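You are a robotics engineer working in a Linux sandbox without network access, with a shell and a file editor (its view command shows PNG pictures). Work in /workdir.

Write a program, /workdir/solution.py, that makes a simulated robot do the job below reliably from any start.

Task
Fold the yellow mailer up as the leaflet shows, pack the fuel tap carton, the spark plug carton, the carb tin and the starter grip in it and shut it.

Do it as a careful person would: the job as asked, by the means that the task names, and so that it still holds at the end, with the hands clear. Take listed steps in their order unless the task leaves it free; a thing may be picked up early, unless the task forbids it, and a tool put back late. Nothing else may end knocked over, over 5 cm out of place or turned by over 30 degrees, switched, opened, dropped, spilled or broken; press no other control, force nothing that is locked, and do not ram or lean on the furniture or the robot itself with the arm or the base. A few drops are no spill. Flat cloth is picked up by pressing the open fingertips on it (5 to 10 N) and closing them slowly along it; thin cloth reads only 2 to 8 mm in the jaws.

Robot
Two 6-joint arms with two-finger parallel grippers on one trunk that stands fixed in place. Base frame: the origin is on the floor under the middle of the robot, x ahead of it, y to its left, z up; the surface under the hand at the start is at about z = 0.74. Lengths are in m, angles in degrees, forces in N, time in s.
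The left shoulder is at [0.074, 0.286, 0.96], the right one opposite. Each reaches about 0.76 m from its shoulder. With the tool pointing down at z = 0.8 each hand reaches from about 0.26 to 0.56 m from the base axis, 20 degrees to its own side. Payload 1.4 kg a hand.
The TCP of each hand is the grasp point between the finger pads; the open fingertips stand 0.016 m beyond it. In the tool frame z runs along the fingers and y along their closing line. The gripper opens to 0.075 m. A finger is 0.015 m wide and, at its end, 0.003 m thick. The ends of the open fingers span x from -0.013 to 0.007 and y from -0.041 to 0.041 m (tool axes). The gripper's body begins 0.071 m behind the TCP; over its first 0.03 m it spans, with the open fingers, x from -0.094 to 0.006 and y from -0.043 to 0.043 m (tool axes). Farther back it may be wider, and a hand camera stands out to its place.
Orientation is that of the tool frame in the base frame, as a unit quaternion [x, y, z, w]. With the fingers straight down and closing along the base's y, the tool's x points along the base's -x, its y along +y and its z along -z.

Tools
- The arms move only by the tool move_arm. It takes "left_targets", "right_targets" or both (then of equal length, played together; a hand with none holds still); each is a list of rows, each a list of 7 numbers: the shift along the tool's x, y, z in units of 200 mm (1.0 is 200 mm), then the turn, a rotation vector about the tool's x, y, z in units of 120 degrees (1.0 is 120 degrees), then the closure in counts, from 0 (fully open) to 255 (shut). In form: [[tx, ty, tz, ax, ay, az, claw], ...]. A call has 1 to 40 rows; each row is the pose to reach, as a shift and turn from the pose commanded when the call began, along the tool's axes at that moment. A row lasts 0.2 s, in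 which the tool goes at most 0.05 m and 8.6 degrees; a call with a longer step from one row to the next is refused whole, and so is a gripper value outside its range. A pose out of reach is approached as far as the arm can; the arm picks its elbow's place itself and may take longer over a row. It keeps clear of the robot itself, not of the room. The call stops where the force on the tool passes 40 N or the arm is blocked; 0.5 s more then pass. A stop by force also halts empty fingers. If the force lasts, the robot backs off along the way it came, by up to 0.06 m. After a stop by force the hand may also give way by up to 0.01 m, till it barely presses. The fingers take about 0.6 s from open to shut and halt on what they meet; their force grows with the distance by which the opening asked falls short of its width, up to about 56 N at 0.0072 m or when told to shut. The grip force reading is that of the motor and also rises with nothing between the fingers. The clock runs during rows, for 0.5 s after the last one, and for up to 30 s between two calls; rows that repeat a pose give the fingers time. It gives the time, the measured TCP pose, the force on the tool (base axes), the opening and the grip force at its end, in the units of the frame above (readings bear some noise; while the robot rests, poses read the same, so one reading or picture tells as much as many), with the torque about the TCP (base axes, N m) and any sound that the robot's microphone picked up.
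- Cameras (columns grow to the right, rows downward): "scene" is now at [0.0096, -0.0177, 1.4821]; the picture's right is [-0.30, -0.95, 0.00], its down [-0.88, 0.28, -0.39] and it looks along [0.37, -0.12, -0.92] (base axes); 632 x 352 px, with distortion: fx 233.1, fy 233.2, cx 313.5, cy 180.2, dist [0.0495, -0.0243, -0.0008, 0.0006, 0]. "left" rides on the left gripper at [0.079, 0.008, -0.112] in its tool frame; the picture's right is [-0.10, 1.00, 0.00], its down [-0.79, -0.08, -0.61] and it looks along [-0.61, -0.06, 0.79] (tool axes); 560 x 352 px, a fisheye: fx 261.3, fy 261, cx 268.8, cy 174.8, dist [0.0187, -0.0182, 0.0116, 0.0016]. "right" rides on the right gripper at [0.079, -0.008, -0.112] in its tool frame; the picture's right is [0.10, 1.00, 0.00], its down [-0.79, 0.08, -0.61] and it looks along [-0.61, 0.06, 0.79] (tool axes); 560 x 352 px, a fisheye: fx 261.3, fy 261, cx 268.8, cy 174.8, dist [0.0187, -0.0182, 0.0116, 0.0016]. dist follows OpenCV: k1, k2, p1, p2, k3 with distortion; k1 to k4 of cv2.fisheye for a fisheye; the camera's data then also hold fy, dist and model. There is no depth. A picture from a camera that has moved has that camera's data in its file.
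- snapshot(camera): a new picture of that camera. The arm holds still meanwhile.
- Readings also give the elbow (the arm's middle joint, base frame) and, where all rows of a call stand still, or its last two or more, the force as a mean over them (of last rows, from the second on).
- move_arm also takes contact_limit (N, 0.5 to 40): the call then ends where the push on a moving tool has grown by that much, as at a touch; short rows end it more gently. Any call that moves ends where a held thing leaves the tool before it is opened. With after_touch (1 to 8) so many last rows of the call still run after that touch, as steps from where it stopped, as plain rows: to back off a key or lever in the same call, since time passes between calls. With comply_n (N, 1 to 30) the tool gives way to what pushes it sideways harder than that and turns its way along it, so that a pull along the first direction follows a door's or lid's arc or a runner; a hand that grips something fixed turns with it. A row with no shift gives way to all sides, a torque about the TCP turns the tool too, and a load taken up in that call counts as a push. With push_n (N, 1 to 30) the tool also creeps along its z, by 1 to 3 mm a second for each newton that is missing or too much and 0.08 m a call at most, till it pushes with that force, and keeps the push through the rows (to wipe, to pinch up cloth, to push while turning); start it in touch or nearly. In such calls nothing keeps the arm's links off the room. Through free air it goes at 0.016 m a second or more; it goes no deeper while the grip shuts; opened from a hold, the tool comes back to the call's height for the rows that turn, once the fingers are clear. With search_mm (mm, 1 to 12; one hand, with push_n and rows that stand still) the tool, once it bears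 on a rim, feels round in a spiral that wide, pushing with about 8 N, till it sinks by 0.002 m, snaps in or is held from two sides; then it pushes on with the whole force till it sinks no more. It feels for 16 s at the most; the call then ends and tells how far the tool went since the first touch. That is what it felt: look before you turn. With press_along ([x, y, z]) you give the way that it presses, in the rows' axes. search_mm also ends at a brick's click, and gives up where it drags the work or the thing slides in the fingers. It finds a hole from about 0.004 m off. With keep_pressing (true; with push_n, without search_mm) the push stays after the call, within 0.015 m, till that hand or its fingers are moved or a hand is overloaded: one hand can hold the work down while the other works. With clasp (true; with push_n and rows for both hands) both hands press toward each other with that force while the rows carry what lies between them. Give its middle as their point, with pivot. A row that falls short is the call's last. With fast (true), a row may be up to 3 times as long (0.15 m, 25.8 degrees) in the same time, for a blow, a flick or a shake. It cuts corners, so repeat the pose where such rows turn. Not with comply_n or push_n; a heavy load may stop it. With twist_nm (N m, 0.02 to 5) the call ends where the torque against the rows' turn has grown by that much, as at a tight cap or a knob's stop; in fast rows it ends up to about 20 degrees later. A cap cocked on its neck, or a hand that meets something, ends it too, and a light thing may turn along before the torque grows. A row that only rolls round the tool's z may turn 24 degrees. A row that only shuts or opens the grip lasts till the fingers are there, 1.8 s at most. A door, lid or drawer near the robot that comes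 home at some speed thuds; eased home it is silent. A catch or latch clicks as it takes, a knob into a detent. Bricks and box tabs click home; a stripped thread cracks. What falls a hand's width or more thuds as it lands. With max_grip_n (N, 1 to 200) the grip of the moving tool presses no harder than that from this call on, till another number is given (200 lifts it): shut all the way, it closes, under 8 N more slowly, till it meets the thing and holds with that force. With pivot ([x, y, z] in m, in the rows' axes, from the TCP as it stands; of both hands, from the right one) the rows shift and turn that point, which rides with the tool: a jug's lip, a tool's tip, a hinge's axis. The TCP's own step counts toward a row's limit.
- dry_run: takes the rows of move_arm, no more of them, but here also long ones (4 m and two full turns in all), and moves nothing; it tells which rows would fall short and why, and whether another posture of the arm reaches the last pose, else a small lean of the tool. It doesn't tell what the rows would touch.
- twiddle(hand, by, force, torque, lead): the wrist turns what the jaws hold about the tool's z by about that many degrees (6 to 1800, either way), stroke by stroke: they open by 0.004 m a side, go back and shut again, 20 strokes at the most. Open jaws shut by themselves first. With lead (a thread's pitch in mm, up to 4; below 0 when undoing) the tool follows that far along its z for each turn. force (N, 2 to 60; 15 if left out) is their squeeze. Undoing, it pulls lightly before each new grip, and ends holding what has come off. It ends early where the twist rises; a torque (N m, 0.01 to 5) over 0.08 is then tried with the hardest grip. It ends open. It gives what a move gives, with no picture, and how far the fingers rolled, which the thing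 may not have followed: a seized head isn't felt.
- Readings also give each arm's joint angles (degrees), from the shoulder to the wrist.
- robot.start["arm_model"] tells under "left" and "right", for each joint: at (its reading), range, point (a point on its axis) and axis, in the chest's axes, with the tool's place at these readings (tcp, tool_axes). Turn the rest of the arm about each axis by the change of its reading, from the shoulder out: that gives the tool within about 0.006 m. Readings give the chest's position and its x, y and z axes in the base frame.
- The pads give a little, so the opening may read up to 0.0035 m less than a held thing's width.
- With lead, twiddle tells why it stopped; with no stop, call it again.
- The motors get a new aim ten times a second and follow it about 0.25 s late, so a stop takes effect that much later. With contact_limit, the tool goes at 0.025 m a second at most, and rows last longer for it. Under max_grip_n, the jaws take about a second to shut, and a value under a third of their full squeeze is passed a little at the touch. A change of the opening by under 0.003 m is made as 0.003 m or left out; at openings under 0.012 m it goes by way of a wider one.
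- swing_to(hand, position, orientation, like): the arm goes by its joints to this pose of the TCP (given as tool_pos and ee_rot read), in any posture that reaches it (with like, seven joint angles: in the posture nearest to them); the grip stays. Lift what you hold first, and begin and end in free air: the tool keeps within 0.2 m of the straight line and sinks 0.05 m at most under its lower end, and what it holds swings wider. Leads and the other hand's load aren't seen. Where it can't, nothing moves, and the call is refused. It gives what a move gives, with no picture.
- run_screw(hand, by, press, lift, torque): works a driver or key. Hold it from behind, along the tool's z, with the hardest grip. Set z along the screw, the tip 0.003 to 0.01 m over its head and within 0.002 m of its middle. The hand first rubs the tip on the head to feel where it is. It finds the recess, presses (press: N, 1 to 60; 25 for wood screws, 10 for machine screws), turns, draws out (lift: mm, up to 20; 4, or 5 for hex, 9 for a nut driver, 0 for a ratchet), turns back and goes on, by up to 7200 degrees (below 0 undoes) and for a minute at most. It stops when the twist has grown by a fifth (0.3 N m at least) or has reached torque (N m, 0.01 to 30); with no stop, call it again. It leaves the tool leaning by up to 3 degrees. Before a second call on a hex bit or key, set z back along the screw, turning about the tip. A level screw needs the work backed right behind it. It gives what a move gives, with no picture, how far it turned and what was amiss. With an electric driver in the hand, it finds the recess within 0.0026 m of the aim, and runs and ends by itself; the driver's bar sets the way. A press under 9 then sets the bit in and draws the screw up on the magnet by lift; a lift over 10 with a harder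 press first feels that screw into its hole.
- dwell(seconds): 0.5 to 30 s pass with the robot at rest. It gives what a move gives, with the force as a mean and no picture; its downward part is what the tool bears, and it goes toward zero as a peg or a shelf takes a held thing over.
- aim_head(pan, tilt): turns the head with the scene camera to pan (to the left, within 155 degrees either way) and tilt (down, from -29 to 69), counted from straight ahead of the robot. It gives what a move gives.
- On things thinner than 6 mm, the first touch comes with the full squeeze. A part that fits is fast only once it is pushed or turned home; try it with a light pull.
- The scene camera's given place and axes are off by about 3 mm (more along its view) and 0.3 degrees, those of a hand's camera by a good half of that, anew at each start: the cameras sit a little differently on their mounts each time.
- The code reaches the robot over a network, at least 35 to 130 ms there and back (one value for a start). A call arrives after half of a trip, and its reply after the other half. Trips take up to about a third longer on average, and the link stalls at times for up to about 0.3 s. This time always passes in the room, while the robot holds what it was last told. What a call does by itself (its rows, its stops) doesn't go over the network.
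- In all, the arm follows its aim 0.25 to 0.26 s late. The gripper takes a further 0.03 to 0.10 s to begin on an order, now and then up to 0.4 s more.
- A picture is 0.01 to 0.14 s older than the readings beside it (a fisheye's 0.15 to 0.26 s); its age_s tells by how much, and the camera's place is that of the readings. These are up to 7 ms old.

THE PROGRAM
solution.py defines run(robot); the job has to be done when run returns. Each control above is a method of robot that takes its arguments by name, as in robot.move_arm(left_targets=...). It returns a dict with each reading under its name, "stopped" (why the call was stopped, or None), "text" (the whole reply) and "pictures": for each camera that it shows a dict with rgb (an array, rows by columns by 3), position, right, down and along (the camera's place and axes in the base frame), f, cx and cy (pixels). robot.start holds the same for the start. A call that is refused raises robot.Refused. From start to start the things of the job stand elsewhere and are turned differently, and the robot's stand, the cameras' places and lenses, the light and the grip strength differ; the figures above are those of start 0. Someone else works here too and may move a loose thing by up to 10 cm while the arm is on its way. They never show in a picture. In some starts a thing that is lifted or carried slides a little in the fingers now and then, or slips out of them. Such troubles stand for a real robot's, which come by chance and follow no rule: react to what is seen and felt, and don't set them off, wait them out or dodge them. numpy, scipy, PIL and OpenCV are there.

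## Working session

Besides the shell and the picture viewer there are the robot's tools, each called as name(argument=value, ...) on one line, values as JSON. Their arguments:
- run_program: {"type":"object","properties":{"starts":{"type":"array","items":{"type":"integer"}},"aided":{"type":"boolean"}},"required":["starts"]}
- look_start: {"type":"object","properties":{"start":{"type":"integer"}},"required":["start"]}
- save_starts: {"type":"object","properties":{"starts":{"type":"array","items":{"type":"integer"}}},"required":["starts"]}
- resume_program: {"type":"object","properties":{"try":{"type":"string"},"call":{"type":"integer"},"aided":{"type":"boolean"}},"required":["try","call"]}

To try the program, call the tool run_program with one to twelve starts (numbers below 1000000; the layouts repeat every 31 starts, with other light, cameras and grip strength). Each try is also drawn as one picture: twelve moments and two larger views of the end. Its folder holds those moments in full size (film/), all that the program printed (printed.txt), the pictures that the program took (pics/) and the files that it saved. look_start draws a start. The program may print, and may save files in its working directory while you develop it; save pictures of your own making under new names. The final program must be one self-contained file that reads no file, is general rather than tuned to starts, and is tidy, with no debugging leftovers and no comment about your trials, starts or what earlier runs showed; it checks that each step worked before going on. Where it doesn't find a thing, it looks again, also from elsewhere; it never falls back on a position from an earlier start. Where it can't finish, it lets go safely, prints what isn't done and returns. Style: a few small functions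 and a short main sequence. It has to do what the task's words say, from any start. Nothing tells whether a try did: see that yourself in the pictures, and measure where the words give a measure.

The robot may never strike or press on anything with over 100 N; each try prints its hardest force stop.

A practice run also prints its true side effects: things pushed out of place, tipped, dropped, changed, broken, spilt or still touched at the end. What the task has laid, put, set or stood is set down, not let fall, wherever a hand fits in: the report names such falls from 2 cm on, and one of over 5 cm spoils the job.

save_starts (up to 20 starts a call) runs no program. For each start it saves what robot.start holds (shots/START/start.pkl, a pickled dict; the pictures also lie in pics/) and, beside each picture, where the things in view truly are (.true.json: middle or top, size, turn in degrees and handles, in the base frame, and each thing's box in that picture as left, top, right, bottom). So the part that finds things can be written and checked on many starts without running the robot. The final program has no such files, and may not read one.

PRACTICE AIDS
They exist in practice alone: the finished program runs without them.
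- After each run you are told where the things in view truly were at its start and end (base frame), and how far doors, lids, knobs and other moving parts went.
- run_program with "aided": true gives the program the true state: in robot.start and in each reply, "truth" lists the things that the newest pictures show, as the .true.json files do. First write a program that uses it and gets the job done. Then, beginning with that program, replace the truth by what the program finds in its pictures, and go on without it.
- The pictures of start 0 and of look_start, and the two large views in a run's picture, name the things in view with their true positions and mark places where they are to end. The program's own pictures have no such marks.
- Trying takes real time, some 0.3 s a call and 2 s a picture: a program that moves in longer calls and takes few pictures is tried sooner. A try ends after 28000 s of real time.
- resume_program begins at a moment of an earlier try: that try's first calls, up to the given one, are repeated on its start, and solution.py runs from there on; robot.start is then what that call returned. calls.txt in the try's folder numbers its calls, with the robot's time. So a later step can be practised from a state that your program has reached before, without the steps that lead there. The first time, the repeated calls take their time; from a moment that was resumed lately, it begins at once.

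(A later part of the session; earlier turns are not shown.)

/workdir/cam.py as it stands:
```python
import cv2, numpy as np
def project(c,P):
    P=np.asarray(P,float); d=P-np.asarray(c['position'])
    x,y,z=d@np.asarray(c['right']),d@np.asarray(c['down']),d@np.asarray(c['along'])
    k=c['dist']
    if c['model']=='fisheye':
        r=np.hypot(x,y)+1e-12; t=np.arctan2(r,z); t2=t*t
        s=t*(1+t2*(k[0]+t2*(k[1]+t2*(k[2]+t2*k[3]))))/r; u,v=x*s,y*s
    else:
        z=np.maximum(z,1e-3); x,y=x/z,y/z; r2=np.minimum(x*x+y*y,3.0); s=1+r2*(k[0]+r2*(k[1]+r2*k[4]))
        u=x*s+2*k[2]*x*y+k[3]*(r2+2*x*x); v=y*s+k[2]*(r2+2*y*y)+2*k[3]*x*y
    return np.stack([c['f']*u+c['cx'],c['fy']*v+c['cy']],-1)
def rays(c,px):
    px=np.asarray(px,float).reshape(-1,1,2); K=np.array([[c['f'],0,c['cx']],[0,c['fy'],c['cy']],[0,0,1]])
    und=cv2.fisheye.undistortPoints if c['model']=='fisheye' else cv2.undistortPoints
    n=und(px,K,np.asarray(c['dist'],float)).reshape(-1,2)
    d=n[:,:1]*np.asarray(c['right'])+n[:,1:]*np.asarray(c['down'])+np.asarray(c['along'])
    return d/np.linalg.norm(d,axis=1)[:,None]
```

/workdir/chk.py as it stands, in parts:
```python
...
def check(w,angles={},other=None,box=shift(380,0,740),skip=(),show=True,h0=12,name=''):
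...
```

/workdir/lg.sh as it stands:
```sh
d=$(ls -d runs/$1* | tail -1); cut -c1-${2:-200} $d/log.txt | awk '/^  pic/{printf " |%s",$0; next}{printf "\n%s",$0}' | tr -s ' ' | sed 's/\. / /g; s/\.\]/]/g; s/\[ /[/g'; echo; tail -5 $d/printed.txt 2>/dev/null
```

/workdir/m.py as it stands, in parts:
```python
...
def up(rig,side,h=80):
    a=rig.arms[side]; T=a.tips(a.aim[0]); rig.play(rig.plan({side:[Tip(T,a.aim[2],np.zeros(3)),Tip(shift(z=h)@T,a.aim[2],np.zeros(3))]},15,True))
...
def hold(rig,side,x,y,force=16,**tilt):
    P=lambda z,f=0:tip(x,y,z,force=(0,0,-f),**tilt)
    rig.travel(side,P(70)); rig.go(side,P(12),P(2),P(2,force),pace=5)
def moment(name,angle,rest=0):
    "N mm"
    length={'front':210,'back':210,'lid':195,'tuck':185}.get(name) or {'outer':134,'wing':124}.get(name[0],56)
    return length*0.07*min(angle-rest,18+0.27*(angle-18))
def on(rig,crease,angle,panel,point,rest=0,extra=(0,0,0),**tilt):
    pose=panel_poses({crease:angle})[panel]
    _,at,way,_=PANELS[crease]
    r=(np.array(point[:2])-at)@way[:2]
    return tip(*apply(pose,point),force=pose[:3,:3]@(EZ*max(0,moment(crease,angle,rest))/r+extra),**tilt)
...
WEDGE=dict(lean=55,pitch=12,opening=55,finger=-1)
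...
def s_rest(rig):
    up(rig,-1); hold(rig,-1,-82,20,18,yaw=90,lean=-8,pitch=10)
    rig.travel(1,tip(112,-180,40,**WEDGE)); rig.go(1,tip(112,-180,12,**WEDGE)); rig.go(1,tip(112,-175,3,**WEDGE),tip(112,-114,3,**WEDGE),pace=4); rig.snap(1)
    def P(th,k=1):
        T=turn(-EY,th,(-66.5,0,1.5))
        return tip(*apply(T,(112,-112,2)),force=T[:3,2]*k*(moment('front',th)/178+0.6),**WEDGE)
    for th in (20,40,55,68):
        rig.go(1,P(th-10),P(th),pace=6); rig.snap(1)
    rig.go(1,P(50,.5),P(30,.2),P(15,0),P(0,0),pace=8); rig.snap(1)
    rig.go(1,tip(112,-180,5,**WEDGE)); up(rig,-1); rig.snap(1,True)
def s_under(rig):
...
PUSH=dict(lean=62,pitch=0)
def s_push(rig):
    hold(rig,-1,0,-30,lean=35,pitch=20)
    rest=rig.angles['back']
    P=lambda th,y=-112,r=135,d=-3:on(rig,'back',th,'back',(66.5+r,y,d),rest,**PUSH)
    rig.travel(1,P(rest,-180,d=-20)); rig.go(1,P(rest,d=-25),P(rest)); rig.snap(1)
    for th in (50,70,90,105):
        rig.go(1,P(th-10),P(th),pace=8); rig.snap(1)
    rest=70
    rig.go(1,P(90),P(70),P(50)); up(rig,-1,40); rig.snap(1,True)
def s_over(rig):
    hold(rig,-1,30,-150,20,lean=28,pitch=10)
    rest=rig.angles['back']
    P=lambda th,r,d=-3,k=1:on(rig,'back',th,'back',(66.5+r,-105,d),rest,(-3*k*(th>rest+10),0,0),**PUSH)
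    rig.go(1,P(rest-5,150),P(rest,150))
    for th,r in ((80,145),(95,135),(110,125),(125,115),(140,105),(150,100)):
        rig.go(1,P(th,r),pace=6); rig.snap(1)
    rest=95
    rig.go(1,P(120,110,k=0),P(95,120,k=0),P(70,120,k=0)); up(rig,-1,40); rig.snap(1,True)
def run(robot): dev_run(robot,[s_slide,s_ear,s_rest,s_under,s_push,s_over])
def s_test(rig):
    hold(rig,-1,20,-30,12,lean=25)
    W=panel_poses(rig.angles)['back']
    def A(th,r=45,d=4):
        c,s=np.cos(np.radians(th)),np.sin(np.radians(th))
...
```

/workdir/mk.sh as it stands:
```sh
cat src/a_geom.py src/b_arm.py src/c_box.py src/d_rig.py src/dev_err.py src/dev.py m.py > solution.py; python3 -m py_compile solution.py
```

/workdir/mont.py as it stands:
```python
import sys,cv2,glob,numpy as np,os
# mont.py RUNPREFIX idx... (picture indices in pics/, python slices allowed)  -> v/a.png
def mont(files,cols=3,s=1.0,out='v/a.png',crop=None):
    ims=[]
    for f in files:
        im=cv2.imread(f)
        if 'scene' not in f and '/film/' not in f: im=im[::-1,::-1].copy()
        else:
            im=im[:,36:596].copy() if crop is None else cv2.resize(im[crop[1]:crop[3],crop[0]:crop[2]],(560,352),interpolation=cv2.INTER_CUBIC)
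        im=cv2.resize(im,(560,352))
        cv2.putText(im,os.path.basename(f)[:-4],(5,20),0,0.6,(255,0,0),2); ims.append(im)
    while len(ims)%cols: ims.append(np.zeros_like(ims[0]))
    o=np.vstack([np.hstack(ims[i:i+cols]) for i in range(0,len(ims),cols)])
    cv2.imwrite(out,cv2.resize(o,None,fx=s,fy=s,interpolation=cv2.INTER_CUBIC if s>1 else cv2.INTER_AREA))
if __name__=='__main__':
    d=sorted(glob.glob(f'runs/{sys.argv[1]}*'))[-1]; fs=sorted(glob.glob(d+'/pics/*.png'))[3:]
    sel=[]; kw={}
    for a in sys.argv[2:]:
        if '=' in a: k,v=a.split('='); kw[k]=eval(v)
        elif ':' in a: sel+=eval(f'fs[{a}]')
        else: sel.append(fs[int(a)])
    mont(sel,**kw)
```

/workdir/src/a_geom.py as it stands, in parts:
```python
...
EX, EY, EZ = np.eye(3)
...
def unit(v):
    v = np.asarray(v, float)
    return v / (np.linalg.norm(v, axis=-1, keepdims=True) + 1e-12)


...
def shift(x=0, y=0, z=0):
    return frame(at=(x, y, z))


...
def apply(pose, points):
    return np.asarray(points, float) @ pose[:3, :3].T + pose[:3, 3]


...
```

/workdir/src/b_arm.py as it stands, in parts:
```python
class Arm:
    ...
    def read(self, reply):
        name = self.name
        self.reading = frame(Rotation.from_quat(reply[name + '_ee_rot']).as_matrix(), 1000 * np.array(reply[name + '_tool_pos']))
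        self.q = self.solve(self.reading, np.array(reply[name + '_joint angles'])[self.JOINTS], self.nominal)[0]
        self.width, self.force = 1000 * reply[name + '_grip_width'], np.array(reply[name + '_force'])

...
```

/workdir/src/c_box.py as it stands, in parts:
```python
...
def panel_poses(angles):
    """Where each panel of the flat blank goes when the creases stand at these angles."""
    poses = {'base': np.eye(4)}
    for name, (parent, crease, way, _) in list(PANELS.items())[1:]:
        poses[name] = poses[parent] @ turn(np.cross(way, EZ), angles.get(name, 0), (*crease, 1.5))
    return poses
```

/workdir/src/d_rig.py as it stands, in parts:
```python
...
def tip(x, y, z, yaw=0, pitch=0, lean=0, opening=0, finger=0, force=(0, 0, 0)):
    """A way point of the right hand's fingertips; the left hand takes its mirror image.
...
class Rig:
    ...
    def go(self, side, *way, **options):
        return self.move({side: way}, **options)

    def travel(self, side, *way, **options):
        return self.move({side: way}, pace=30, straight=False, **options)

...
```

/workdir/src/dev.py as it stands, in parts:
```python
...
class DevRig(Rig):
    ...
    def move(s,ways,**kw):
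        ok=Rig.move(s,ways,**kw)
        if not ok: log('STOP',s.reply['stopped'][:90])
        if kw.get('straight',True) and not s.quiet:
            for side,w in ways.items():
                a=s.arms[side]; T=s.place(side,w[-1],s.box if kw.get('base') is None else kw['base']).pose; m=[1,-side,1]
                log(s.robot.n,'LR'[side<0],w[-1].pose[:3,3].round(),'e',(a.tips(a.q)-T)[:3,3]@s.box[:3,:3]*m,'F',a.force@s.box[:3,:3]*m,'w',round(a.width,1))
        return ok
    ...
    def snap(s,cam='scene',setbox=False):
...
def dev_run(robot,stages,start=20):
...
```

```bash
cd /workdir
cat top.py; python3 - <<'E'
import json,glob
for s in range(31):
    T={}
    for f in glob.glob(f'shots/{s}/pics/*.true.json'):
        d=json.load(open(f)); 
        for t in (d if isinstance(d,list) else d.get('things',d.get('truth'))): T[t['name']]=t
    m=T.get('yellow mailer'); o=[f"{n[:4]}({T[n]['centre'][0]*100:.0f},{T[n]['centre'][1]*100:.0f})" for n in T if not n.startswith('yellow') and 'centre' in T[n] and 'goal' not in n]
    print(s,(round(m['centre'][0]*1000),round(m['centre'][1]*1000),round((m['yaw']+90+180)%360-180)) if m else None,*o)
E
```

```text
import pickle,sys,numpy as np,cv2
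from cam import *
def top(s,res=4):
    st=pickle.load(open(f'shots/{s}/start.pkl','rb')); c=st['pictures']['scene']
    xs=np.arange(1050,0,-res); ys=np.arange(700,-700,-res); Y,X=np.meshgrid(ys,xs)
    px=project(c,np.stack([X,Y,0*X+740],-1)/1000).astype(np.float32)
    im=cv2.remap(c['rgb'][...,::-1].copy(),px[...,0],px[...,1],cv2.INTER_LINEAR)
    for x in (200,400,600,800):
        for y in (-400,-200,0,200,400): cv2.circle(im,((700-y)//res,(1050-x)//res),1,(255,0,0),-1)
    cv2.circle(im,(700//res,650//res),4,(0,0,255),1)
    cv2.putText(im,str(s),(5,20),0,0.7,(255,255,0),2); return im
S=list(map(int,sys.argv[1:])); ims=[top(s) for s in S]
while len(ims)%4: ims.append(ims[0]*0)
cv2.imwrite('v/a.png',np.vstack([np.hstack(ims[i:i+4]) for i in range(0,len(ims),4)]))
0 (275, -74, 15) fuel(27,-42) spar(21,21) carb(36,-36) star(44,22)
1 (438, -121, 29) fuel(43,-42) spar(56,25) carb(68,-35) star(44,19)
2 (373, -84, 6) fuel(28,-36) spar(50,27) carb(51,-31) star(50,13)
3 (414, 27, -17) fuel(45,-22) spar(26,24) carb(45,-46) star(36,34)
4 (318, -91, 14) fuel(44,-38) spar(30,31) carb(20,-36) star(46,17)
5 (297, 94, -11) fuel(25,-30) spar(36,44) carb(37,-17) star(53,26)
6 (302, 88, -12) fuel(40,-24) spar(38,41) carb(26,-33) star(48,29)
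7 (259, -87, 1) fuel(26,-38) spar(40,24) carb(39,-38) star(22,22)
8 (305, -52, 36) fuel(26,-38) spar(42,27) carb(46,-35) star(23,22)
9 (309, 54, -21) fuel(51,-30) spar(56,20) carb(30,-35) star(42,36)
10 (432, 56, -7) fuel(48,-39) spar(29,25) carb(57,-25) star(58,27)
11 (345, 24, 13) fuel(44,-34) spar(50,36) carb(59,-23) star(35,37)
12 (368, -16, -11) fuel(55,-29) spar(32,31) carb(49,-42) star(64,19)
13 (281, 28, -6) fuel(29,-31) spar(28,35) carb(45,-20) star(42,35)
14 (463, -17, 88) fuel(38,-25) spar(21,26) carb(48,-26) star(43,42)
15 (390, -7, 17) fuel(40,-30) spar(52,30) carb(60,-17) star(30,34)
16 (382, -143, 16) fuel(27,-47) spar(36,24) carb(39,-43) star(43,11)
17 (398, -45, 57) fuel(29,-48) spar(24,23) carb(34,-32) star(24,32)
18 (379, 102, -7) fuel(34,-25) spar(58,36) carb(55,-26) star(66,29)
19 (472, 34, -84) fuel(41,-30) spar(38,29) carb(28,-30) star(28,23)
20 (411, -61, 1) fuel(42,-41) spar(31,29) carb(55,-29) star(58,20)
21 (403, -139, 10) fuel(32,-49) spar(50,28) carb(41,-45) star(60,12)
22 (320, -84, -6) fuel(44,-34) spar(33,25) carb(55,-36) star(58,15)
23 (356, -13, -4) fuel(32,-37) spar(39,32) carb(59,-38) star(58,27)
24 (288, -54, 12) fuel(30,-42) spar(27,25) carb(38,-38) star(53,18)
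25 (376, 31, 12) fuel(23,-14) spar(24,34) carb(36,-29) star(46,27)
26 (282, -9, -31) fuel(29,-35) spar(34,29) carb(42,-33) star(56,16)
27 (357, 75, -11) fuel(31,-28) spar(43,37) carb(46,-18) star(58,31)
28 (357, 23, 16) fuel(48,-29) spar(38,33) carb(57,-12) star(48,32)
29 (351, -126, 22) fuel(49,-44) spar(63,14) carb(38,-43) star(44,28)
30 (287, 43, 2) fuel(49,-16) spar(28,38) carb(42,-29) star(52,26)
```

```bash
cd /workdir && python3 top.py 0 5 6 7 9 13 24 26 30 14 17 19 4 22 29 16
```

```text
(no output)
```

View /workdir/v/a.png

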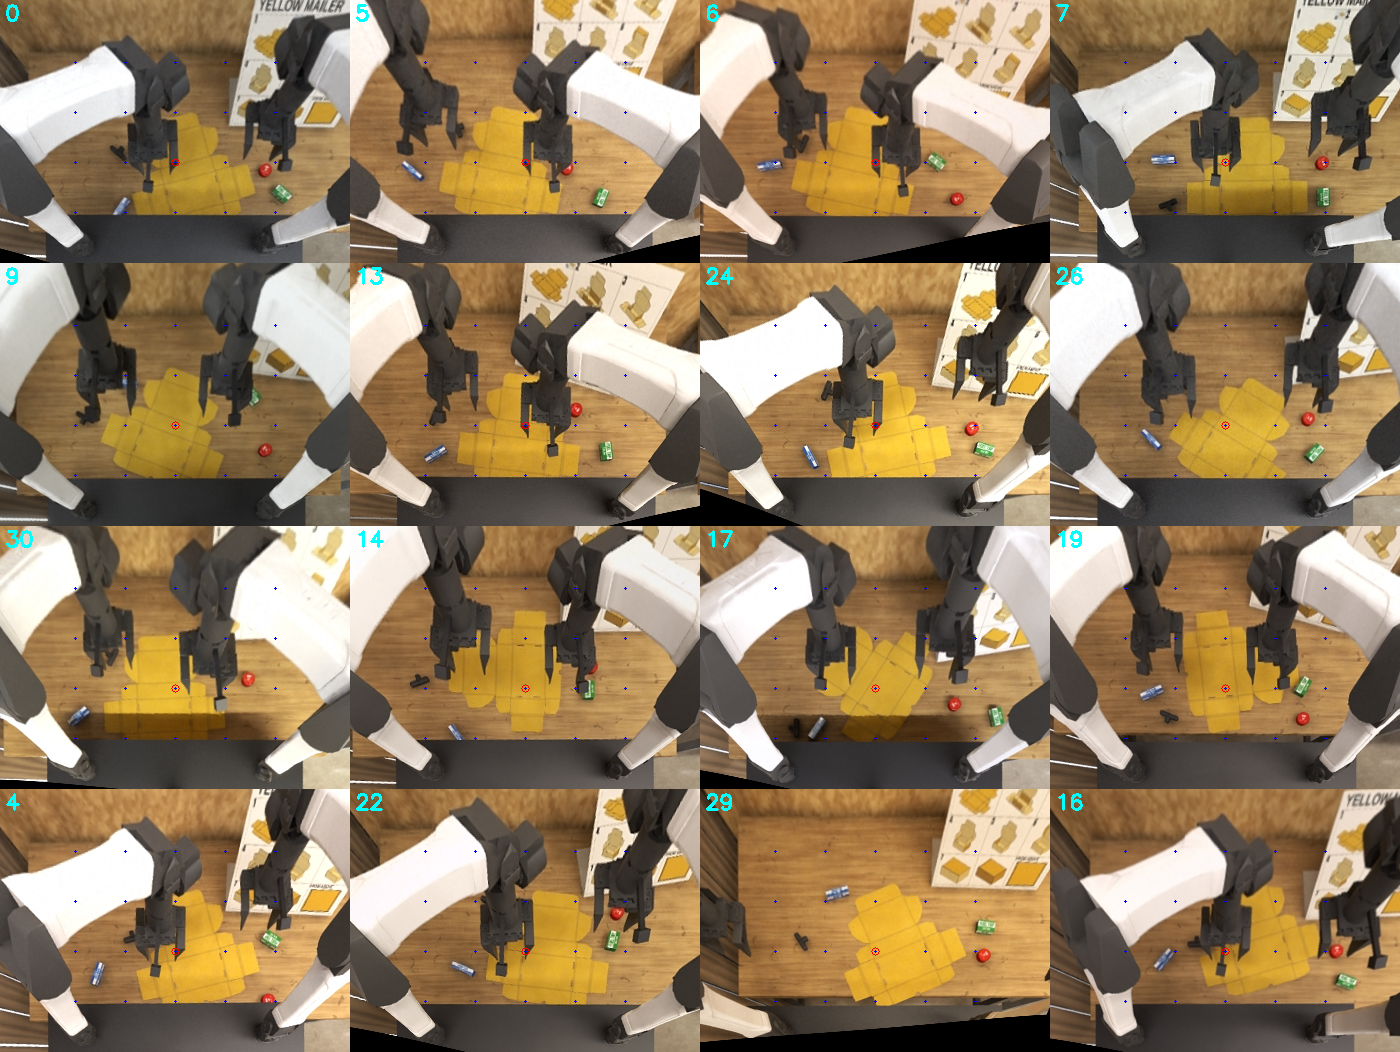

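```bash
cd /workdir && cp m_walls.py m.py && python3 - <<'E'
s=open('m.py').read()
s=s.replace("return length*0.07*min(angle-rest,18+0.27*(angle-18))","full=lambda a:np.interp(a,(0,20,55,180),(0,1.4,2.1,2.4))*length\n    return full(angle) if rest<1 else min(full(angle),full(rest/0.6)*(angle-rest)/(rest/0.6-rest))")
s=s.replace("""    for th in (20,40,55,68):
        rig.go(1,P(th-10),P(th),pace=6); rig.snap(1)
    rig.go(1,P(50,.5),P(30,.2),P(15,0),P(0,0),pace=8); rig.snap(1)
    rig.go(1,tip(112,-180,5,**WEDGE)); up(rig,-1); rig.snap(1,True)""","""    rig.go(1,*[P(th) for th in (10,20,30,40,50,60,70)],pace=8); rig.robot.dwell(seconds=12); rig.snap(1)
    rig.go(1,P(55,.6),P(40,.2),pace=8); up(rig,-1); rig.snap(1)
    rig.go(1,P(30,.2),P(15,.2),P(0,0),pace=8)
    rig.go(1,tip(112,-180,5,**WEDGE)); rig.snap(1,True)""")
s=s[:s.index('PUSH=')]+'''
def s_push(rig):
    hold(rig,-1,-12,25,18,yaw=90,lean=-20,pitch=22)
    rest=rig.angles['back']
    P=lambda th,y=-112,r=135,d=-3,k=0:on(rig,'back',th,'back',(66.5+r,y,d),rest,(-k,0,0),lean=62)
    rig.travel(1,P(rest-10,-185,d=-5)); rig.go(1,P(rest-10,d=-5),P(rest))
    rig.go(1,*[P(th) for th in (35,50,65,80)],pace=8); rig.snap(1)
    rig.go(1,P(90,r=128,k=1),P(100,r=120,k=2),P(110,r=115,k=2),pace=6); rig.robot.dwell(seconds=15); rig.snap(1)
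    rest=64
    rig.go(1,P(90),P(70),P(50)); up(rig,-1,70); rig.snap(1,True)
def s_over(rig):
    rig.travel(-1,tip(0,-210,120,yaw=90,pitch=25))
    hold(rig,-1,25,-195,20,yaw=90,pitch=25)
    rest=rig.angles['back']
    P=lambda th,r,y,k=0,lean=66,pitch=-8:on(rig,'back',th,'back',(66.5+r,y,-4),rest,(-k,0,0),lean=lean,pitch=pitch)
    rig.go(1,P(rest-10,150,-70),P(rest,150,-65))
    for p in ((80,150,-60,1),(92,145,-55,1.5),(104,135,-30,2.5,58),(116,120,-5,3,50),(128,105,0,3,42),(140,92,0,2,35),(152,84,0,1,30)):
        rig.go(1,P(*p),pace=6); rig.snap(1)
    rig.robot.dwell(seconds=20); rig.snap(1)
    rest=90
    rig.go(1,P(135,95,0,0,38),P(120,110,-10,0,48),P(105,130,-40,0,58),P(90,140,-65),P(75,140,-90),P(70,140,-190)); up(rig,-1,60); rig.snap(1,True)
def run(robot): dev_run(robot,[s_slide,s_ear,s_rest,s_under,s_push,s_over])
'''
open('m.py','w').write(s)
E
sh mk.sh
```

```text
(no output)
```

resume_program(try="runs/026_start20", call=16, aided=true)

```text
start 20: the program ran to its end; ended at 239 s after 63 calls; force stops 0; side effects: none; picture: runs/032_start20/film.png
truly, at the start (base frame, m): yellow mailer middle [0.411, -0.061, 0.741], turned -89.0 degrees; fuel tap carton middle [0.423, -0.414, 0.751], turned -45.0 degrees; yellow mailer inside top [0.415, -0.061, 0.743], turned -89.0 degrees; spark plug carton middle [0.306, 0.289, 0.751], turned 96.0 degrees; carb tin middle [0.548, -0.286, 0.749], turned -132.0 degrees; starter grip middle [0.581, 0.199, 0.749], turned 118.0 degrees; yellow mailer left front ear middle [0.312, 0.072, 0.741], turned to -0.0 degrees (shut 90.0, open 0.0); yellow mailer front wall middle [0.313, -0.063, 0.741], turned to 0.0 degrees (shut 90.0, open 0.0); yellow mailer left outer wall middle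 [0.409, 0.079, 0.741], turned to 0.0 degrees (shut 90.0, open 0.0); yellow mailer left wall top middle [0.408, 0.114, 0.741], turned to 0.0 degrees (shut 90.0, open 0.0); yellow mailer left inner wall middle [0.408, 0.148, 0.741], turned to 0.0 degrees (shut 90.0, open 0.0); yellow mailer right front ear middle [0.316, -0.198, 0.741], turned to -0.0 degrees (shut 90.0, open 0.0); yellow mailer right outer wall middle [0.413, -0.201, 0.741], turned to 0.0 degrees (shut 90.0, open 0.0); yellow mailer right wall top middle [0.414, -0.236, 0.741], turned to 0.0 degrees (shut 90.0, open 0.0); yellow mailer left back ear middle [0.506, 0.075, 0.741], turned to 0.0 degrees (shut 90.0, open 0.0); yellow mailer right inner wall middle [0.414, -0.27, 0.741], turned to 0.0 degrees (shut 90.0, open 0.0)
truly, at the end (base frame, m): yellow mailer middle [0.307, -0.059, 0.742], turned -85.0 degrees; fuel tap carton middle [0.423, -0.414, 0.751], turned -45.0 degrees; yellow mailer inside top [0.311, -0.059, 0.743], turned -85.0 degrees; spark plug carton middle [0.306, 0.289, 0.751], turned 96.0 degrees; carb tin middle [0.548, -0.286, 0.749], turned -132.0 degrees; starter grip middle [0.581, 0.199, 0.749], turned 118.0 degrees; yellow mailer right inner wall middle [0.325, -0.267, 0.742], turned to 0.4 degrees (shut 90.0, open 0.0); yellow mailer right wall top middle [0.322, -0.233, 0.742], turned to -0.4 degrees (shut 90.0, open 0.0); yellow mailer right outer wall middle [0.319, -0.199, 0.742], turned to 0.0 degrees (shut 90.0, open 0.0); yellow mailer right back ear middle [0.412, -0.185, 0.756], turned to 0.8 degrees (shut 90.0, open 0.0); yellow mailer left lid wing middle [0.476, 0.075, 0.805], turned to 18.8 degrees (shut 90.0, open 0.0); yellow mailer left back ear middle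 [0.382, 0.079, 0.768], turned to 27.5 degrees (shut 90.0, open 0.0); yellow mailer right front ear middle [0.228, -0.201, 0.76], turned to 0.1 degrees (shut 90.0, open 0.0); yellow mailer right lid wing middle [0.5, -0.163, 0.799], turned to 0.3 degrees (shut 90.0, open 0.0); yellow mailer left inner wall middle [0.289, 0.149, 0.742], turned to 0.1 degrees (shut 90.0, open 0.0); yellow mailer left wall top middle [0.292, 0.115, 0.742], turned to 0.3 degrees (shut 90.0, open 0.0)
truly, parts that move: yellow mailer left front ear turns from 90 (shut) to 0 (open) degrees: -0 at the start, -0.2 to 0.1 on the way, -0.2 at the end; yellow mailer front wall turns from 90 (shut) to 0 (open) degrees: 0 at the start, 0 to 67.6 on the way, 36.8 at the end; yellow mailer left outer wall turns from 90 (shut) to 0 (open) degrees: 0 at the start, -0.1 to 0.8 on the way, 0 at the end; yellow mailer left wall top turns from 90 (shut) to 0 (open) degrees: 0 at the start, 0 to 0.4 on the way, 0.3 at the end; yellow mailer left inner wall turns from 90 (shut) to 0 (open) degrees: 0 at the start, 0 to 0.1 on the way, 0.1 at the end; yellow mailer right front ear turns from 90 (shut) to 0 (open) degrees: -0 at the start, -0 to 0.2 on the way, 0.1 at the end; yellow mailer right outer wall turns from 90 (shut) to 0 (open) degrees: 0 at the start, 0 to 0.5 on the way, 0 at the end; yellow mailer right wall top turns from 90 (shut) to 0 (open) degrees: 0 at the start, -0.4 to 0.8 on the way, -0.4 at the end
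```

```bash
cd /workdir && sh lg.sh 032
```

```text
19 R [-82 20 2] e [-1.2 0.5 0.1] F [-0.7 -0.2 18.3] w 0.0
21 L [112 -164 35] e [0.6 0.9 1.7] F [0.1 -0.3 1.1] w 55.5
22 L [112 -98 26] e [0.5 -1 -1 ] F [1.1 -0.9 -0.4] w 55.5 | pic0 LBe=30
24 L [-6 -96 192] e [1.9 -3.6 -3 ] F [2 -2.4 -0.8] w 55.7 | pic1 box[-42 1 62 0 68] front=68 LBe=49 Lw=-8 back=-3 lid=-6
27 L [70 -96 139] e [0.4 -2.6 -2.6] F [-2 -1.4 -0.4] w 55.5 | pic2 box[-28 -19 59 6 16] LBe=32 front=37 Lw=-2 lid=-2 back=0
30 L [112 -96 25] e [-0.7 0.9 0.6] F [-0.2 -0 0.2] w 55.5
31 L [112 -164 28] e [-1.8 1 -2.1] F [-2.9 1.4 0.8] w 55.5 | pic3 box[-26 -47 1 3 0] LBe=27
== stage 2 s_rest done at call 33
 TEXT right hand out of reach, approached as far as the arm can: row 27 (row 27: the arm would meet the robot's body; short by 0.009 m and 2.0 degrees)
35 R [50 45 2] e [-2.3 0.3 -0.2] F [-0.1 -0.1 14.4] w 0.0
36 L [118 -79 28] e [0.4 -8.6 -3.6] F [-1.1 -7.8 2.8] w 55.7
 near [19.8 41.2]
37 L [91 -79 69] e [0.2 -6.3 -8 ] F [6 -4.1 -4.4] w 56.0 | pic4 box[-2 -2 0 1 0] LBe=39 back=57 Lw=-4 lid=-5
39 L [114 -169 43] e [-1.5 -0.6 -1.6] F [-0.6 -0.2 0.3] w 55.1 | pic5 LBe=28 Lw=-1 back=22 lid=-2
== stage 3 s_under done at call 42
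 near [99.1 18.2]
44 R [-12 25 2] e [-0.1 2.4 0.7] F [-1.4 -0.2 19.1] w 0.0
46 L [193 -112 49] e [-0.3 -4 -7.1] F [2.8 -0.7 -2.6] w 0.0
47 L [94 -112 134] e [-7.9 -0.8 -0.5] F [2.2 -0.7 -1 ] w 0.0 | pic6 Lw=5 back=81 lid=7
49 L [31 -112 111] e [-3.5 -6.8 -12.9] F [1.4 -2.2 -0.6] w 0.0 | pic7 back=35 Lw=25
52 L [157 -112 102] e [-0.6 0.8 0.5] F [-3.1 -0.1 0.5] w 0.0 | pic8 back=33 lid=0
== stage 4 s_push done at call 55
58 R [25 -195 2] e [6 2.4 1.2] F [0.7 -0.3 22.2] w 0.0
59 L [195 -65 79] e [-1.1 -0.1 -1.7] F [1.5 0.8 -0.5] w 0.0
60 L [98 -60 148] e [-15.2 0.1 -3 ] F [1.4 0 -1.2] w 0.0 | pic9 Lw=19 lid=-2 back=27
62 L [67 -55 147] e [-15.5 -1.5 -7.7] F [-0.5 0.1 -1.9] w 0.0 | pic10 
64 L [39 -30 134] e [-17 -6.7 -17 ] F [1.1 1.2 -0.6] w 0.0 | pic11 
66 L [19 -5 112] e [-16.9 -13.6 -20.9] F [0.1 -0.9 0.5] w 0.0 | pic12 
68 L [6 0 88] e [-15 -17.6 -20.9] F [-0.2 -0.1 0.4] w 0.0 | pic13 
70 L [-0 0 65] e [-16.1 -19 -21.3] F [-0.3 -1.3 -0.8] w 0.0 | pic14 
72 L [-5 0 46] e [-15.5 -20.7 -19.7] F [-0.9 -1.9 0.4] w 0.0 | pic15 | pic16 
76 L [120 -190 131] e [-1.2 0.9 2.4] F [-0.6 -0.6 0.1] w 0.0 | pic17 
== stage 5 s_over done at call 79
```

```bash
cd /workdir && python3 - <<'E'
from mont import *
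fs=sorted(glob.glob('runs/032_start20/pics/*.png')); print(len(fs),[f[-13:] for f in fs[:6]])
mont(fs[-18:][1:3]+fs[-18:][6:8]+sorted(glob.glob('runs/032_start20/film/*'))[6:8])
E
```

```text
18 ['/035_left.png', '/040_left.png', '/044_left.png', '/048_left.png', '/057_left.png', '/061_left.png']
```

View /workdir/v/a.png

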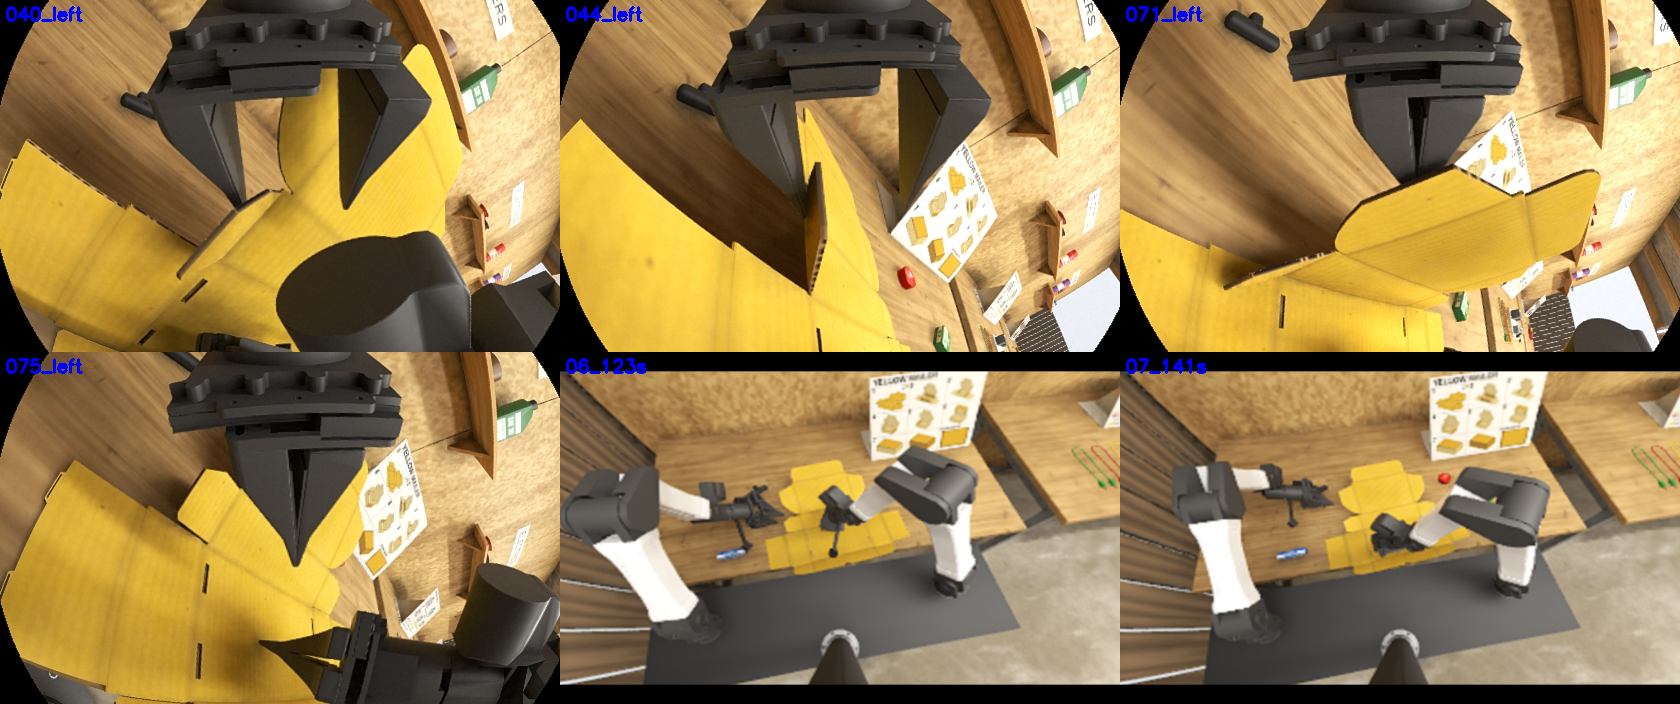

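```bash
cd /workdir && python3 - <<'E'
s=open('m.py').read()
s=s.replace("""    rig.go(1,P(55,.6),P(40,.2),pace=8); up(rig,-1); rig.snap(1)
    rig.go(1,P(30,.2),P(15,.2),P(0,0),pace=8)
    rig.go(1,tip(112,-180,5,**WEDGE)); rig.snap(1,True)""","""    H=lambda a,f:tip(*apply(panel_poses({'front':a})['front'],(-82,20,2+a/12)),yaw=90,lean=-8,pitch=10,force=(0,0,-f))
    rig.move({1:[P(55,.6),P(40,.3),P(28,.2),P(14,.2),P(0,0)],-1:[H(0,12),H(0,5),H(10,5),H(22,5),H(34,5)]},pace=8); rig.snap(1)
    rig.go(1,tip(112,-180,5,**WEDGE)); up(rig,-1); rig.snap(1,True)""")
s=s.replace("""    rig.go(1,*[P(th) for th in (35,50,65,80)],pace=8); rig.snap(1)
    rig.go(1,P(90,r=128,k=1),P(100,r=120,k=2),P(110,r=115,k=2),pace=6); rig.robot.dwell(seconds=15); rig.snap(1)
    rest=64
    rig.go(1,P(90),P(70),P(50));""","""    rig.go(1,P(35,-104),P(50,-95),P(65,-85),P(80,-75),pace=8); rig.snap(1)
    rig.go(1,P(90,-70,r=128,k=1),P(100,-70,r=120,k=2),pace=6); rig.snap(1); rig.go(1,P(110,-70,r=115,k=2),pace=6); rig.robot.dwell(seconds=15); rig.snap(1)
    rest=64
    rig.go(1,P(90,-70),P(70,-80),P(50,-95));""")
open('m.py','w').write(s)
E
sh mk.sh
```

```text
(no output)
```

resume_program(try="runs/026_start20", call=16, aided=true)

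```text
start 20: the program ran to its end; ended at 236 s after 64 calls; force stops 0; side effects: none; picture: runs/033_start20/film.png
truly, at the start (base frame, m): yellow mailer middle [0.411, -0.061, 0.741], turned -89.0 degrees; fuel tap carton middle [0.423, -0.414, 0.751], turned -45.0 degrees; yellow mailer inside top [0.415, -0.061, 0.743], turned -89.0 degrees; spark plug carton middle [0.306, 0.289, 0.751], turned 96.0 degrees; carb tin middle [0.548, -0.286, 0.749], turned -132.0 degrees; starter grip middle [0.581, 0.199, 0.749], turned 118.0 degrees; yellow mailer left front ear middle [0.312, 0.072, 0.741], turned to -0.0 degrees (shut 90.0, open 0.0); yellow mailer front wall middle [0.313, -0.063, 0.741], turned to 0.0 degrees (shut 90.0, open 0.0); yellow mailer left outer wall middle [0.409, 0.079, 0.741], turned to 0.0 degrees (shut 90.0, open 0.0); yellow mailer left wall top middle [0.408, 0.114, 0.741], turned to 0.0 degrees (shut 90.0, open 0.0); yellow mailer left inner wall middle [0.408, 0.148, 0.741], turned to 0.0 degrees (shut 90.0, open 0.0); yellow mailer right front ear middle [0.316, -0.198, 0.741], turned to -0.0 degrees (shut 90.0, open 0.0); yellow mailer right outer wall middle [0.413, -0.201, 0.741], turned to 0.0 degrees (shut 90.0, open 0.0); yellow mailer right wall top middle [0.414, -0.236, 0.741], turned to 0.0 degrees (shut 90.0, open 0.0); yellow mailer left back ear middle [0.506, 0.075, 0.741], turned to 0.0 degrees (shut 90.0, open 0.0); yellow mailer right inner wall middle [0.414, -0.27, 0.741], turned to 0.0 degrees (shut 90.0, open 0.0)
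truly, at the end (base frame, m): yellow mailer middle [0.308, -0.014, 0.742], turned -84.0 degrees; fuel tap carton middle [0.423, -0.414, 0.751], turned -45.0 degrees; yellow mailer inside top [0.312, -0.014, 0.743], turned -84.0 degrees; spark plug carton middle [0.306, 0.289, 0.751], turned 96.0 degrees; carb tin middle [0.548, -0.286, 0.749], turned -132.0 degrees; starter grip middle [0.581, 0.199, 0.749], turned 118.0 degrees; yellow mailer right inner wall middle [0.331, -0.222, 0.742], turned to 0.2 degrees (shut 90.0, open 0.0); yellow mailer right wall top middle [0.327, -0.188, 0.742], turned to 0.2 degrees (shut 90.0, open 0.0); yellow mailer left lid wing middle [0.396, 0.116, 0.866], turned to 9.5 degrees (shut 90.0, open 0.0); yellow mailer right back ear middle [0.398, -0.14, 0.771], turned to -0.5 degrees (shut 90.0, open 0.0); yellow mailer right outer wall middle [0.323, -0.153, 0.742], turned to -0.1 degrees (shut 90.0, open 0.0); yellow mailer right lid wing middle [0.433, -0.12, 0.862], turned to -19.0 degrees (shut 90.0, open 0.0); yellow mailer right front ear middle [0.231, -0.159, 0.757], turned to 0.1 degrees (shut 90.0, open 0.0); yellow mailer left back ear middle [0.363, 0.127, 0.772], turned to 8.9 degrees (shut 90.0, open 0.0); yellow mailer lid middle [0.412, -0.003, 0.863], turned to -2.7 degrees (shut 90.0, open 0.0); yellow mailer tuck flap middle [0.443, 0.001, 0.951], turned to -0.5 degrees (shut 90.0, open 0.0)
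truly, parts that move: yellow mailer left front ear turns from 90 (shut) to 0 (open) degrees: -0 at the start, -0 to 0.1 on the way, 0.1 at the end; yellow mailer front wall turns from 90 (shut) to 0 (open) degrees: 0 at the start, 0 to 67.8 on the way, 30.1 at the end; yellow mailer left outer wall turns from 90 (shut) to 0 (open) degrees: 0 at the start, -0.1 to 0.8 on the way, -0 at the end; yellow mailer left wall top turns from 90 (shut) to 0 (open) degrees: 0 at the start, 0 to 0.6 on the way, 0.6 at the end; yellow mailer left inner wall turns from 90 (shut) to 0 (open) degrees: 0 at the start, 0 to 1.2 on the way, 1.2 at the end; yellow mailer right front ear turns from 90 (shut) to 0 (open) degrees: -0 at the start, -0 to 0.1 on the way, 0.1 at the end; yellow mailer right outer wall turns from 90 (shut) to 0 (open) degrees: 0 at the start, -0.1 to 1.3 on the way, -0.1 at the end; yellow mailer right wall top turns from 90 (shut) to 0 (open) degrees: 0 at the start, -0.5 to 0.2 on the way, 0.2 at the end
```

```bash
cd /workdir && sh lg.sh 033
```

```text
19 R [-82 20 2] e [-1 0.9 0.2] F [-0.5 0.1 17.9] w 0.0
21 L [112 -164 35] e [0.4 0.2 1.4] F [-0.4 -0.1 0.6] w 55.5
22 L [112 -98 26] e [0.6 -1.9 -0.6] F [0.9 -0.4 0.3] w 55.5 | pic0 LBe=30
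24 L [-6 -96 192] e [2.1 -3.2 -3.4] F [3.3 -2.2 -1.2] w 55.7 | pic1 box[-42 1 62 0 68] front=68 LBe=47 Lw=-8 back=-4 lid=-7
27 L [112 -96 25] e [-1.2 1.5 0.1] F [1.7 -0.5 -0.5] w 55.5
27 R [-77 20 13] e [-0.9 0.6 -3.9] F [-1.1 -0.3 4.8] w 0.0 | pic2 box[1 -0 3 -1 3] front=20 LBe=26 Lw=-2 lid=-2 back=0
29 L [112 -164 28] e [-0.3 1.2 -1.7] F [-0.7 0.1 0.5] w 55.5 | pic3 front=30
== stage 2 s_rest done at call 32
34 R [50 45 2] e [-4.2 -0.3 -1.2] F [1.3 -1.1 16.5] w 0.0
35 L [118 -79 28] e [0.5 -8.5 -2.6] F [-1.1 -9.1 4.9] w 55.7
 near [19 70]
36 L [91 -79 69] e [0.8 -7 -8.1] F [6.6 -5.4 -4.4] w 53.8 | pic4 box[-2 -2 0 1 0] LBe=36 back=57 Lw=-5 lid=-6
 near [19.7 70 ]
38 L [114 -169 43] e [-0.6 0.2 0.5] F [-1.8 0.4 1.4] w 56.2 | pic5 LBe=26 Lw=-2 back=22 lid=-2
== stage 3 s_under done at call 41
43 R [-12 25 2] e [-3.5 -1.3 -0.3] F [-2 -1.2 20.3] w 0.0
45 L [193 -112 49] e [-0.7 -4.1 -7 ] F [3.6 -1.8 -2.9] w 0.0
46 L [94 -75 134] e [-5.6 -1.7 -6 ] F [2.6 -1.4 -0.4] w 0.0 | pic6 box[-0 -2 0 -1 0] Lw=10 back=81 lid=7
48 L [50 -70 120] e [2.2 -0.7 -2.1] F [3.9 -1.4 2 ] w 0.0 | pic7 box[-0 -2 0 -1 0] back=95 lid=15
50 L [31 -70 111] e [16.7 -0.4 4.8] F [6.5 1.3 4.5] w 0.0 | pic8 box[-0 -2 0 -1 0] lid=18 LBe=24 tuck=-2
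53 L [157 -95 102] e [0 1.5 1 ] F [-1.6 -0.1 0.8] w 0.0 | pic9 box[-0 -2 0 -1 0] lid=7 back=54
== stage 4 s_push done at call 56
59 R [25 -195 2] e [-1.1 -1.4 1.1] F [0.5 -0.3 21.6] w 0.0
60 L [158 -65 120] e [-0 -1.3 -4.2] F [3.2 -0.6 0.3] w 0.0
61 L [98 -60 148] e [-6.3 -0.4 -5.1] F [-2.3 0.2 0.3] w 0.0 | pic10 box[-2 -1 1 1 0] back=77
63 L [67 -55 147] e [-4.5 -1.7 -7.6] F [2.9 -0 -0.2] w 0.0 | pic11 box[-2 -1 1 1 0] lid=9 back=88
65 L [39 -30 134] e [3.3 -4.5 -11.7] F [2.4 -1.3 0.6] w 0.0 | pic12 box[-8 -2 1 2 0] back=95
67 L [19 -5 112] e [8.9 -5.2 -10.9] F [3.5 -0.8 1.6] w 0.0 | pic13 box[-9 -3 3 3 1] lid=11 back=106 Rw=-31
69 L [6 0 88] e [18.2 -3.5 -3.3] F [3.6 -0.1 3.3] w 0.0 | pic14 box[-10 -3 5 3 2] back=112 Rw=-36
71 L [-0 0 65] e [17.3 -7.1 -2.4] F [1.7 -3.8 5.6] w 0.0 | pic15 box[-17 -4 1 5 1] back=122 LBe=6 lid=0
73 L [-5 0 46] e [11.9 -13.6 2.4] F [2.3 -7.8 8.8] w 0.0 | pic16 box[-20 -5 1 6 0] back=132 lid=-14 LBe=0 | pic17 box[-21 -6 1 6 0] Rw=-37
77 L [120 -190 131] e [-0.3 0.6 1.8] F [-3.7 1.7 0 ] w 0.0 | pic18 box[-25 0 1 6 0] Rw=-19 LBe=9 lid=-3
== stage 5 s_over done at call 80
```

```bash
cd /workdir && cat > t.py <<'E'
from chk import *
box=shift(333,0,740)
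for nm,h in (('a',tip(-12,25,2,yaw=90,lean=-20,pitch=22)),('b',tip(-25,25,2,yaw=90,lean=-25,pitch=22)),('c',tip(-20,0,2,yaw=90,lean=-28,pitch=30))):
  for th in (90,100,110): check(h,{'back':th,'lid':15,'front':30},None,box,skip=('base',),name=f'{nm}{th}')
for nm,h in (('d',tip(20,-183,2,lean=22)),('e',tip(30,-165,2,lean=35)),('f',tip(30,-150,2,lean=50))):
  for th in (90,120,150): check(h,{'back':th,'lid':15,'front':30},None,box,skip=('base',('outer',-1),('top',-1),('inner',-1)),name=f'{nm}{th}')
E
python3 t.py
```

```text
a90 miss=0 lim=53 stand=59 table=73 xmax=336 j2 | 
a100 miss=0 lim=53 stand=59 table=73 xmax=336 j2 | 
a110 miss=0 lim=53 stand=59 table=73 xmax=336 j2 | lid:-1b tuck:-1b wingL:18b
b90 miss=0 lim=48 stand=34 table=67 xmax=318 j2 | 
b100 miss=0 lim=48 stand=34 table=67 xmax=318 j2 | 
b110 miss=0 lim=48 stand=34 table=67 xmax=318 j2 | lid:20b tuck:20b
c90 miss=0 lim=34 stand=26 table=48 xmax=323 j2 | front:22b
c100 miss=0 lim=34 stand=26 table=48 xmax=323 j2 | front:22b
c110 miss=0 lim=34 stand=26 table=48 xmax=323 j2 | front:22b tuck:23b lid:23b
d90 miss=0 lim=57 stand=88 table=77 xmax=486 j2 | back earR:17f
d120 miss=0 lim=57 stand=88 table=77 xmax=486 j2 | back earR:15f
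d150 miss=0 lim=57 stand=88 table=77 xmax=486 j2 | back earR:14f
e90 miss=0 lim=53 stand=98 table=56 xmax=496 j4 | back earR:6f
e120 miss=0 lim=53 stand=98 table=56 xmax=496 j4 | back earR:3f
e150 miss=0 lim=53 stand=98 table=56 xmax=496 j4 | back earR:-0f
f90 miss=0 lim=38 stand=98 table=29 xmax=497 j4 | back earR:1f
f120 miss=0 lim=38 stand=98 table=29 xmax=497 j4 | back earR:0f
f150 miss=0 lim=38 stand=98 table=29 xmax=497 j4 | back earR:-1f
```

```bash
cd /workdir && python3 - <<'E'
s=open('m.py').read()
s=s[:s.index('def s_push')]+'''
def on_lid(th,r,y,rest,drag=0,d=-4,**tilt):
    M=max(0,moment('back',th,rest)); bend=M*(1-63/r)/15
    pose=panel_poses({'back':th,'lid':bend})['lid']; p=apply(pose,(66.5+r,y,d)); out=unit((p-(66.5,0,0))*(1,0,1))
    return tip(*p,force=np.cross(out,EY)*M/r-out*drag,**tilt)
def s_push(rig):
    hold(rig,-1,-18,25,18,yaw=90,lean=-24,pitch=22)
    rest=rig.angles['back']
    P=lambda th,y,r=135,k=0:on_lid(th,r,y,rest,k,lean=62)
    rig.travel(1,P(rest-10,-185)); rig.go(1,P(rest-10,-112),P(rest,-112))
    rig.go(1,P(35,-104),P(50,-95),P(65,-85),P(80,-75),P(90,-70,128,1),P(98,-70,120,2),pace=8); rig.robot.dwell(seconds=15); rig.snap(1)
    rest=58
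    rig.go(1,P(85,-70),P(70,-80),P(50,-95)); up(rig,-1,70); rig.snap(1,True)
def s_over(rig):
    rig.travel(-1,tip(0,-210,120,lean=22))
    hold(rig,-1,25,-183,20,lean=22)
    rest=rig.angles['back']
    P=lambda th,r,y,k=0,lean=66,pitch=-8:on_lid(th,r,y,rest,k,lean=lean,pitch=pitch)
    rig.go(1,P(rest-10,150,-70),P(rest,150,-65))
    for p in ((80,150,-60,1),(92,145,-50,1.5),(104,135,-25,2.5,58),(116,120,0,3,50),(128,105,0,3,42),(140,92,0,2,35),(152,84,0,1,30)):
        rig.go(1,P(*p),pace=6); rig.snap(1)
    rig.robot.dwell(seconds=20); rig.snap(1)
    rest=90
    rig.go(1,P(135,95,0,0,38),P(120,110,-10,0,48),P(105,130,-40,0,58),P(90,140,-65),P(75,140,-90),P(70,140,-190)); up(rig,-1,60); rig.snap(1,True)
def run(robot): dev_run(robot,[s_slide,s_ear,s_rest,s_under,s_push,s_over])
'''
open('m.py','w').write(s)
E
sh mk.sh
```

```text
(no output)
```

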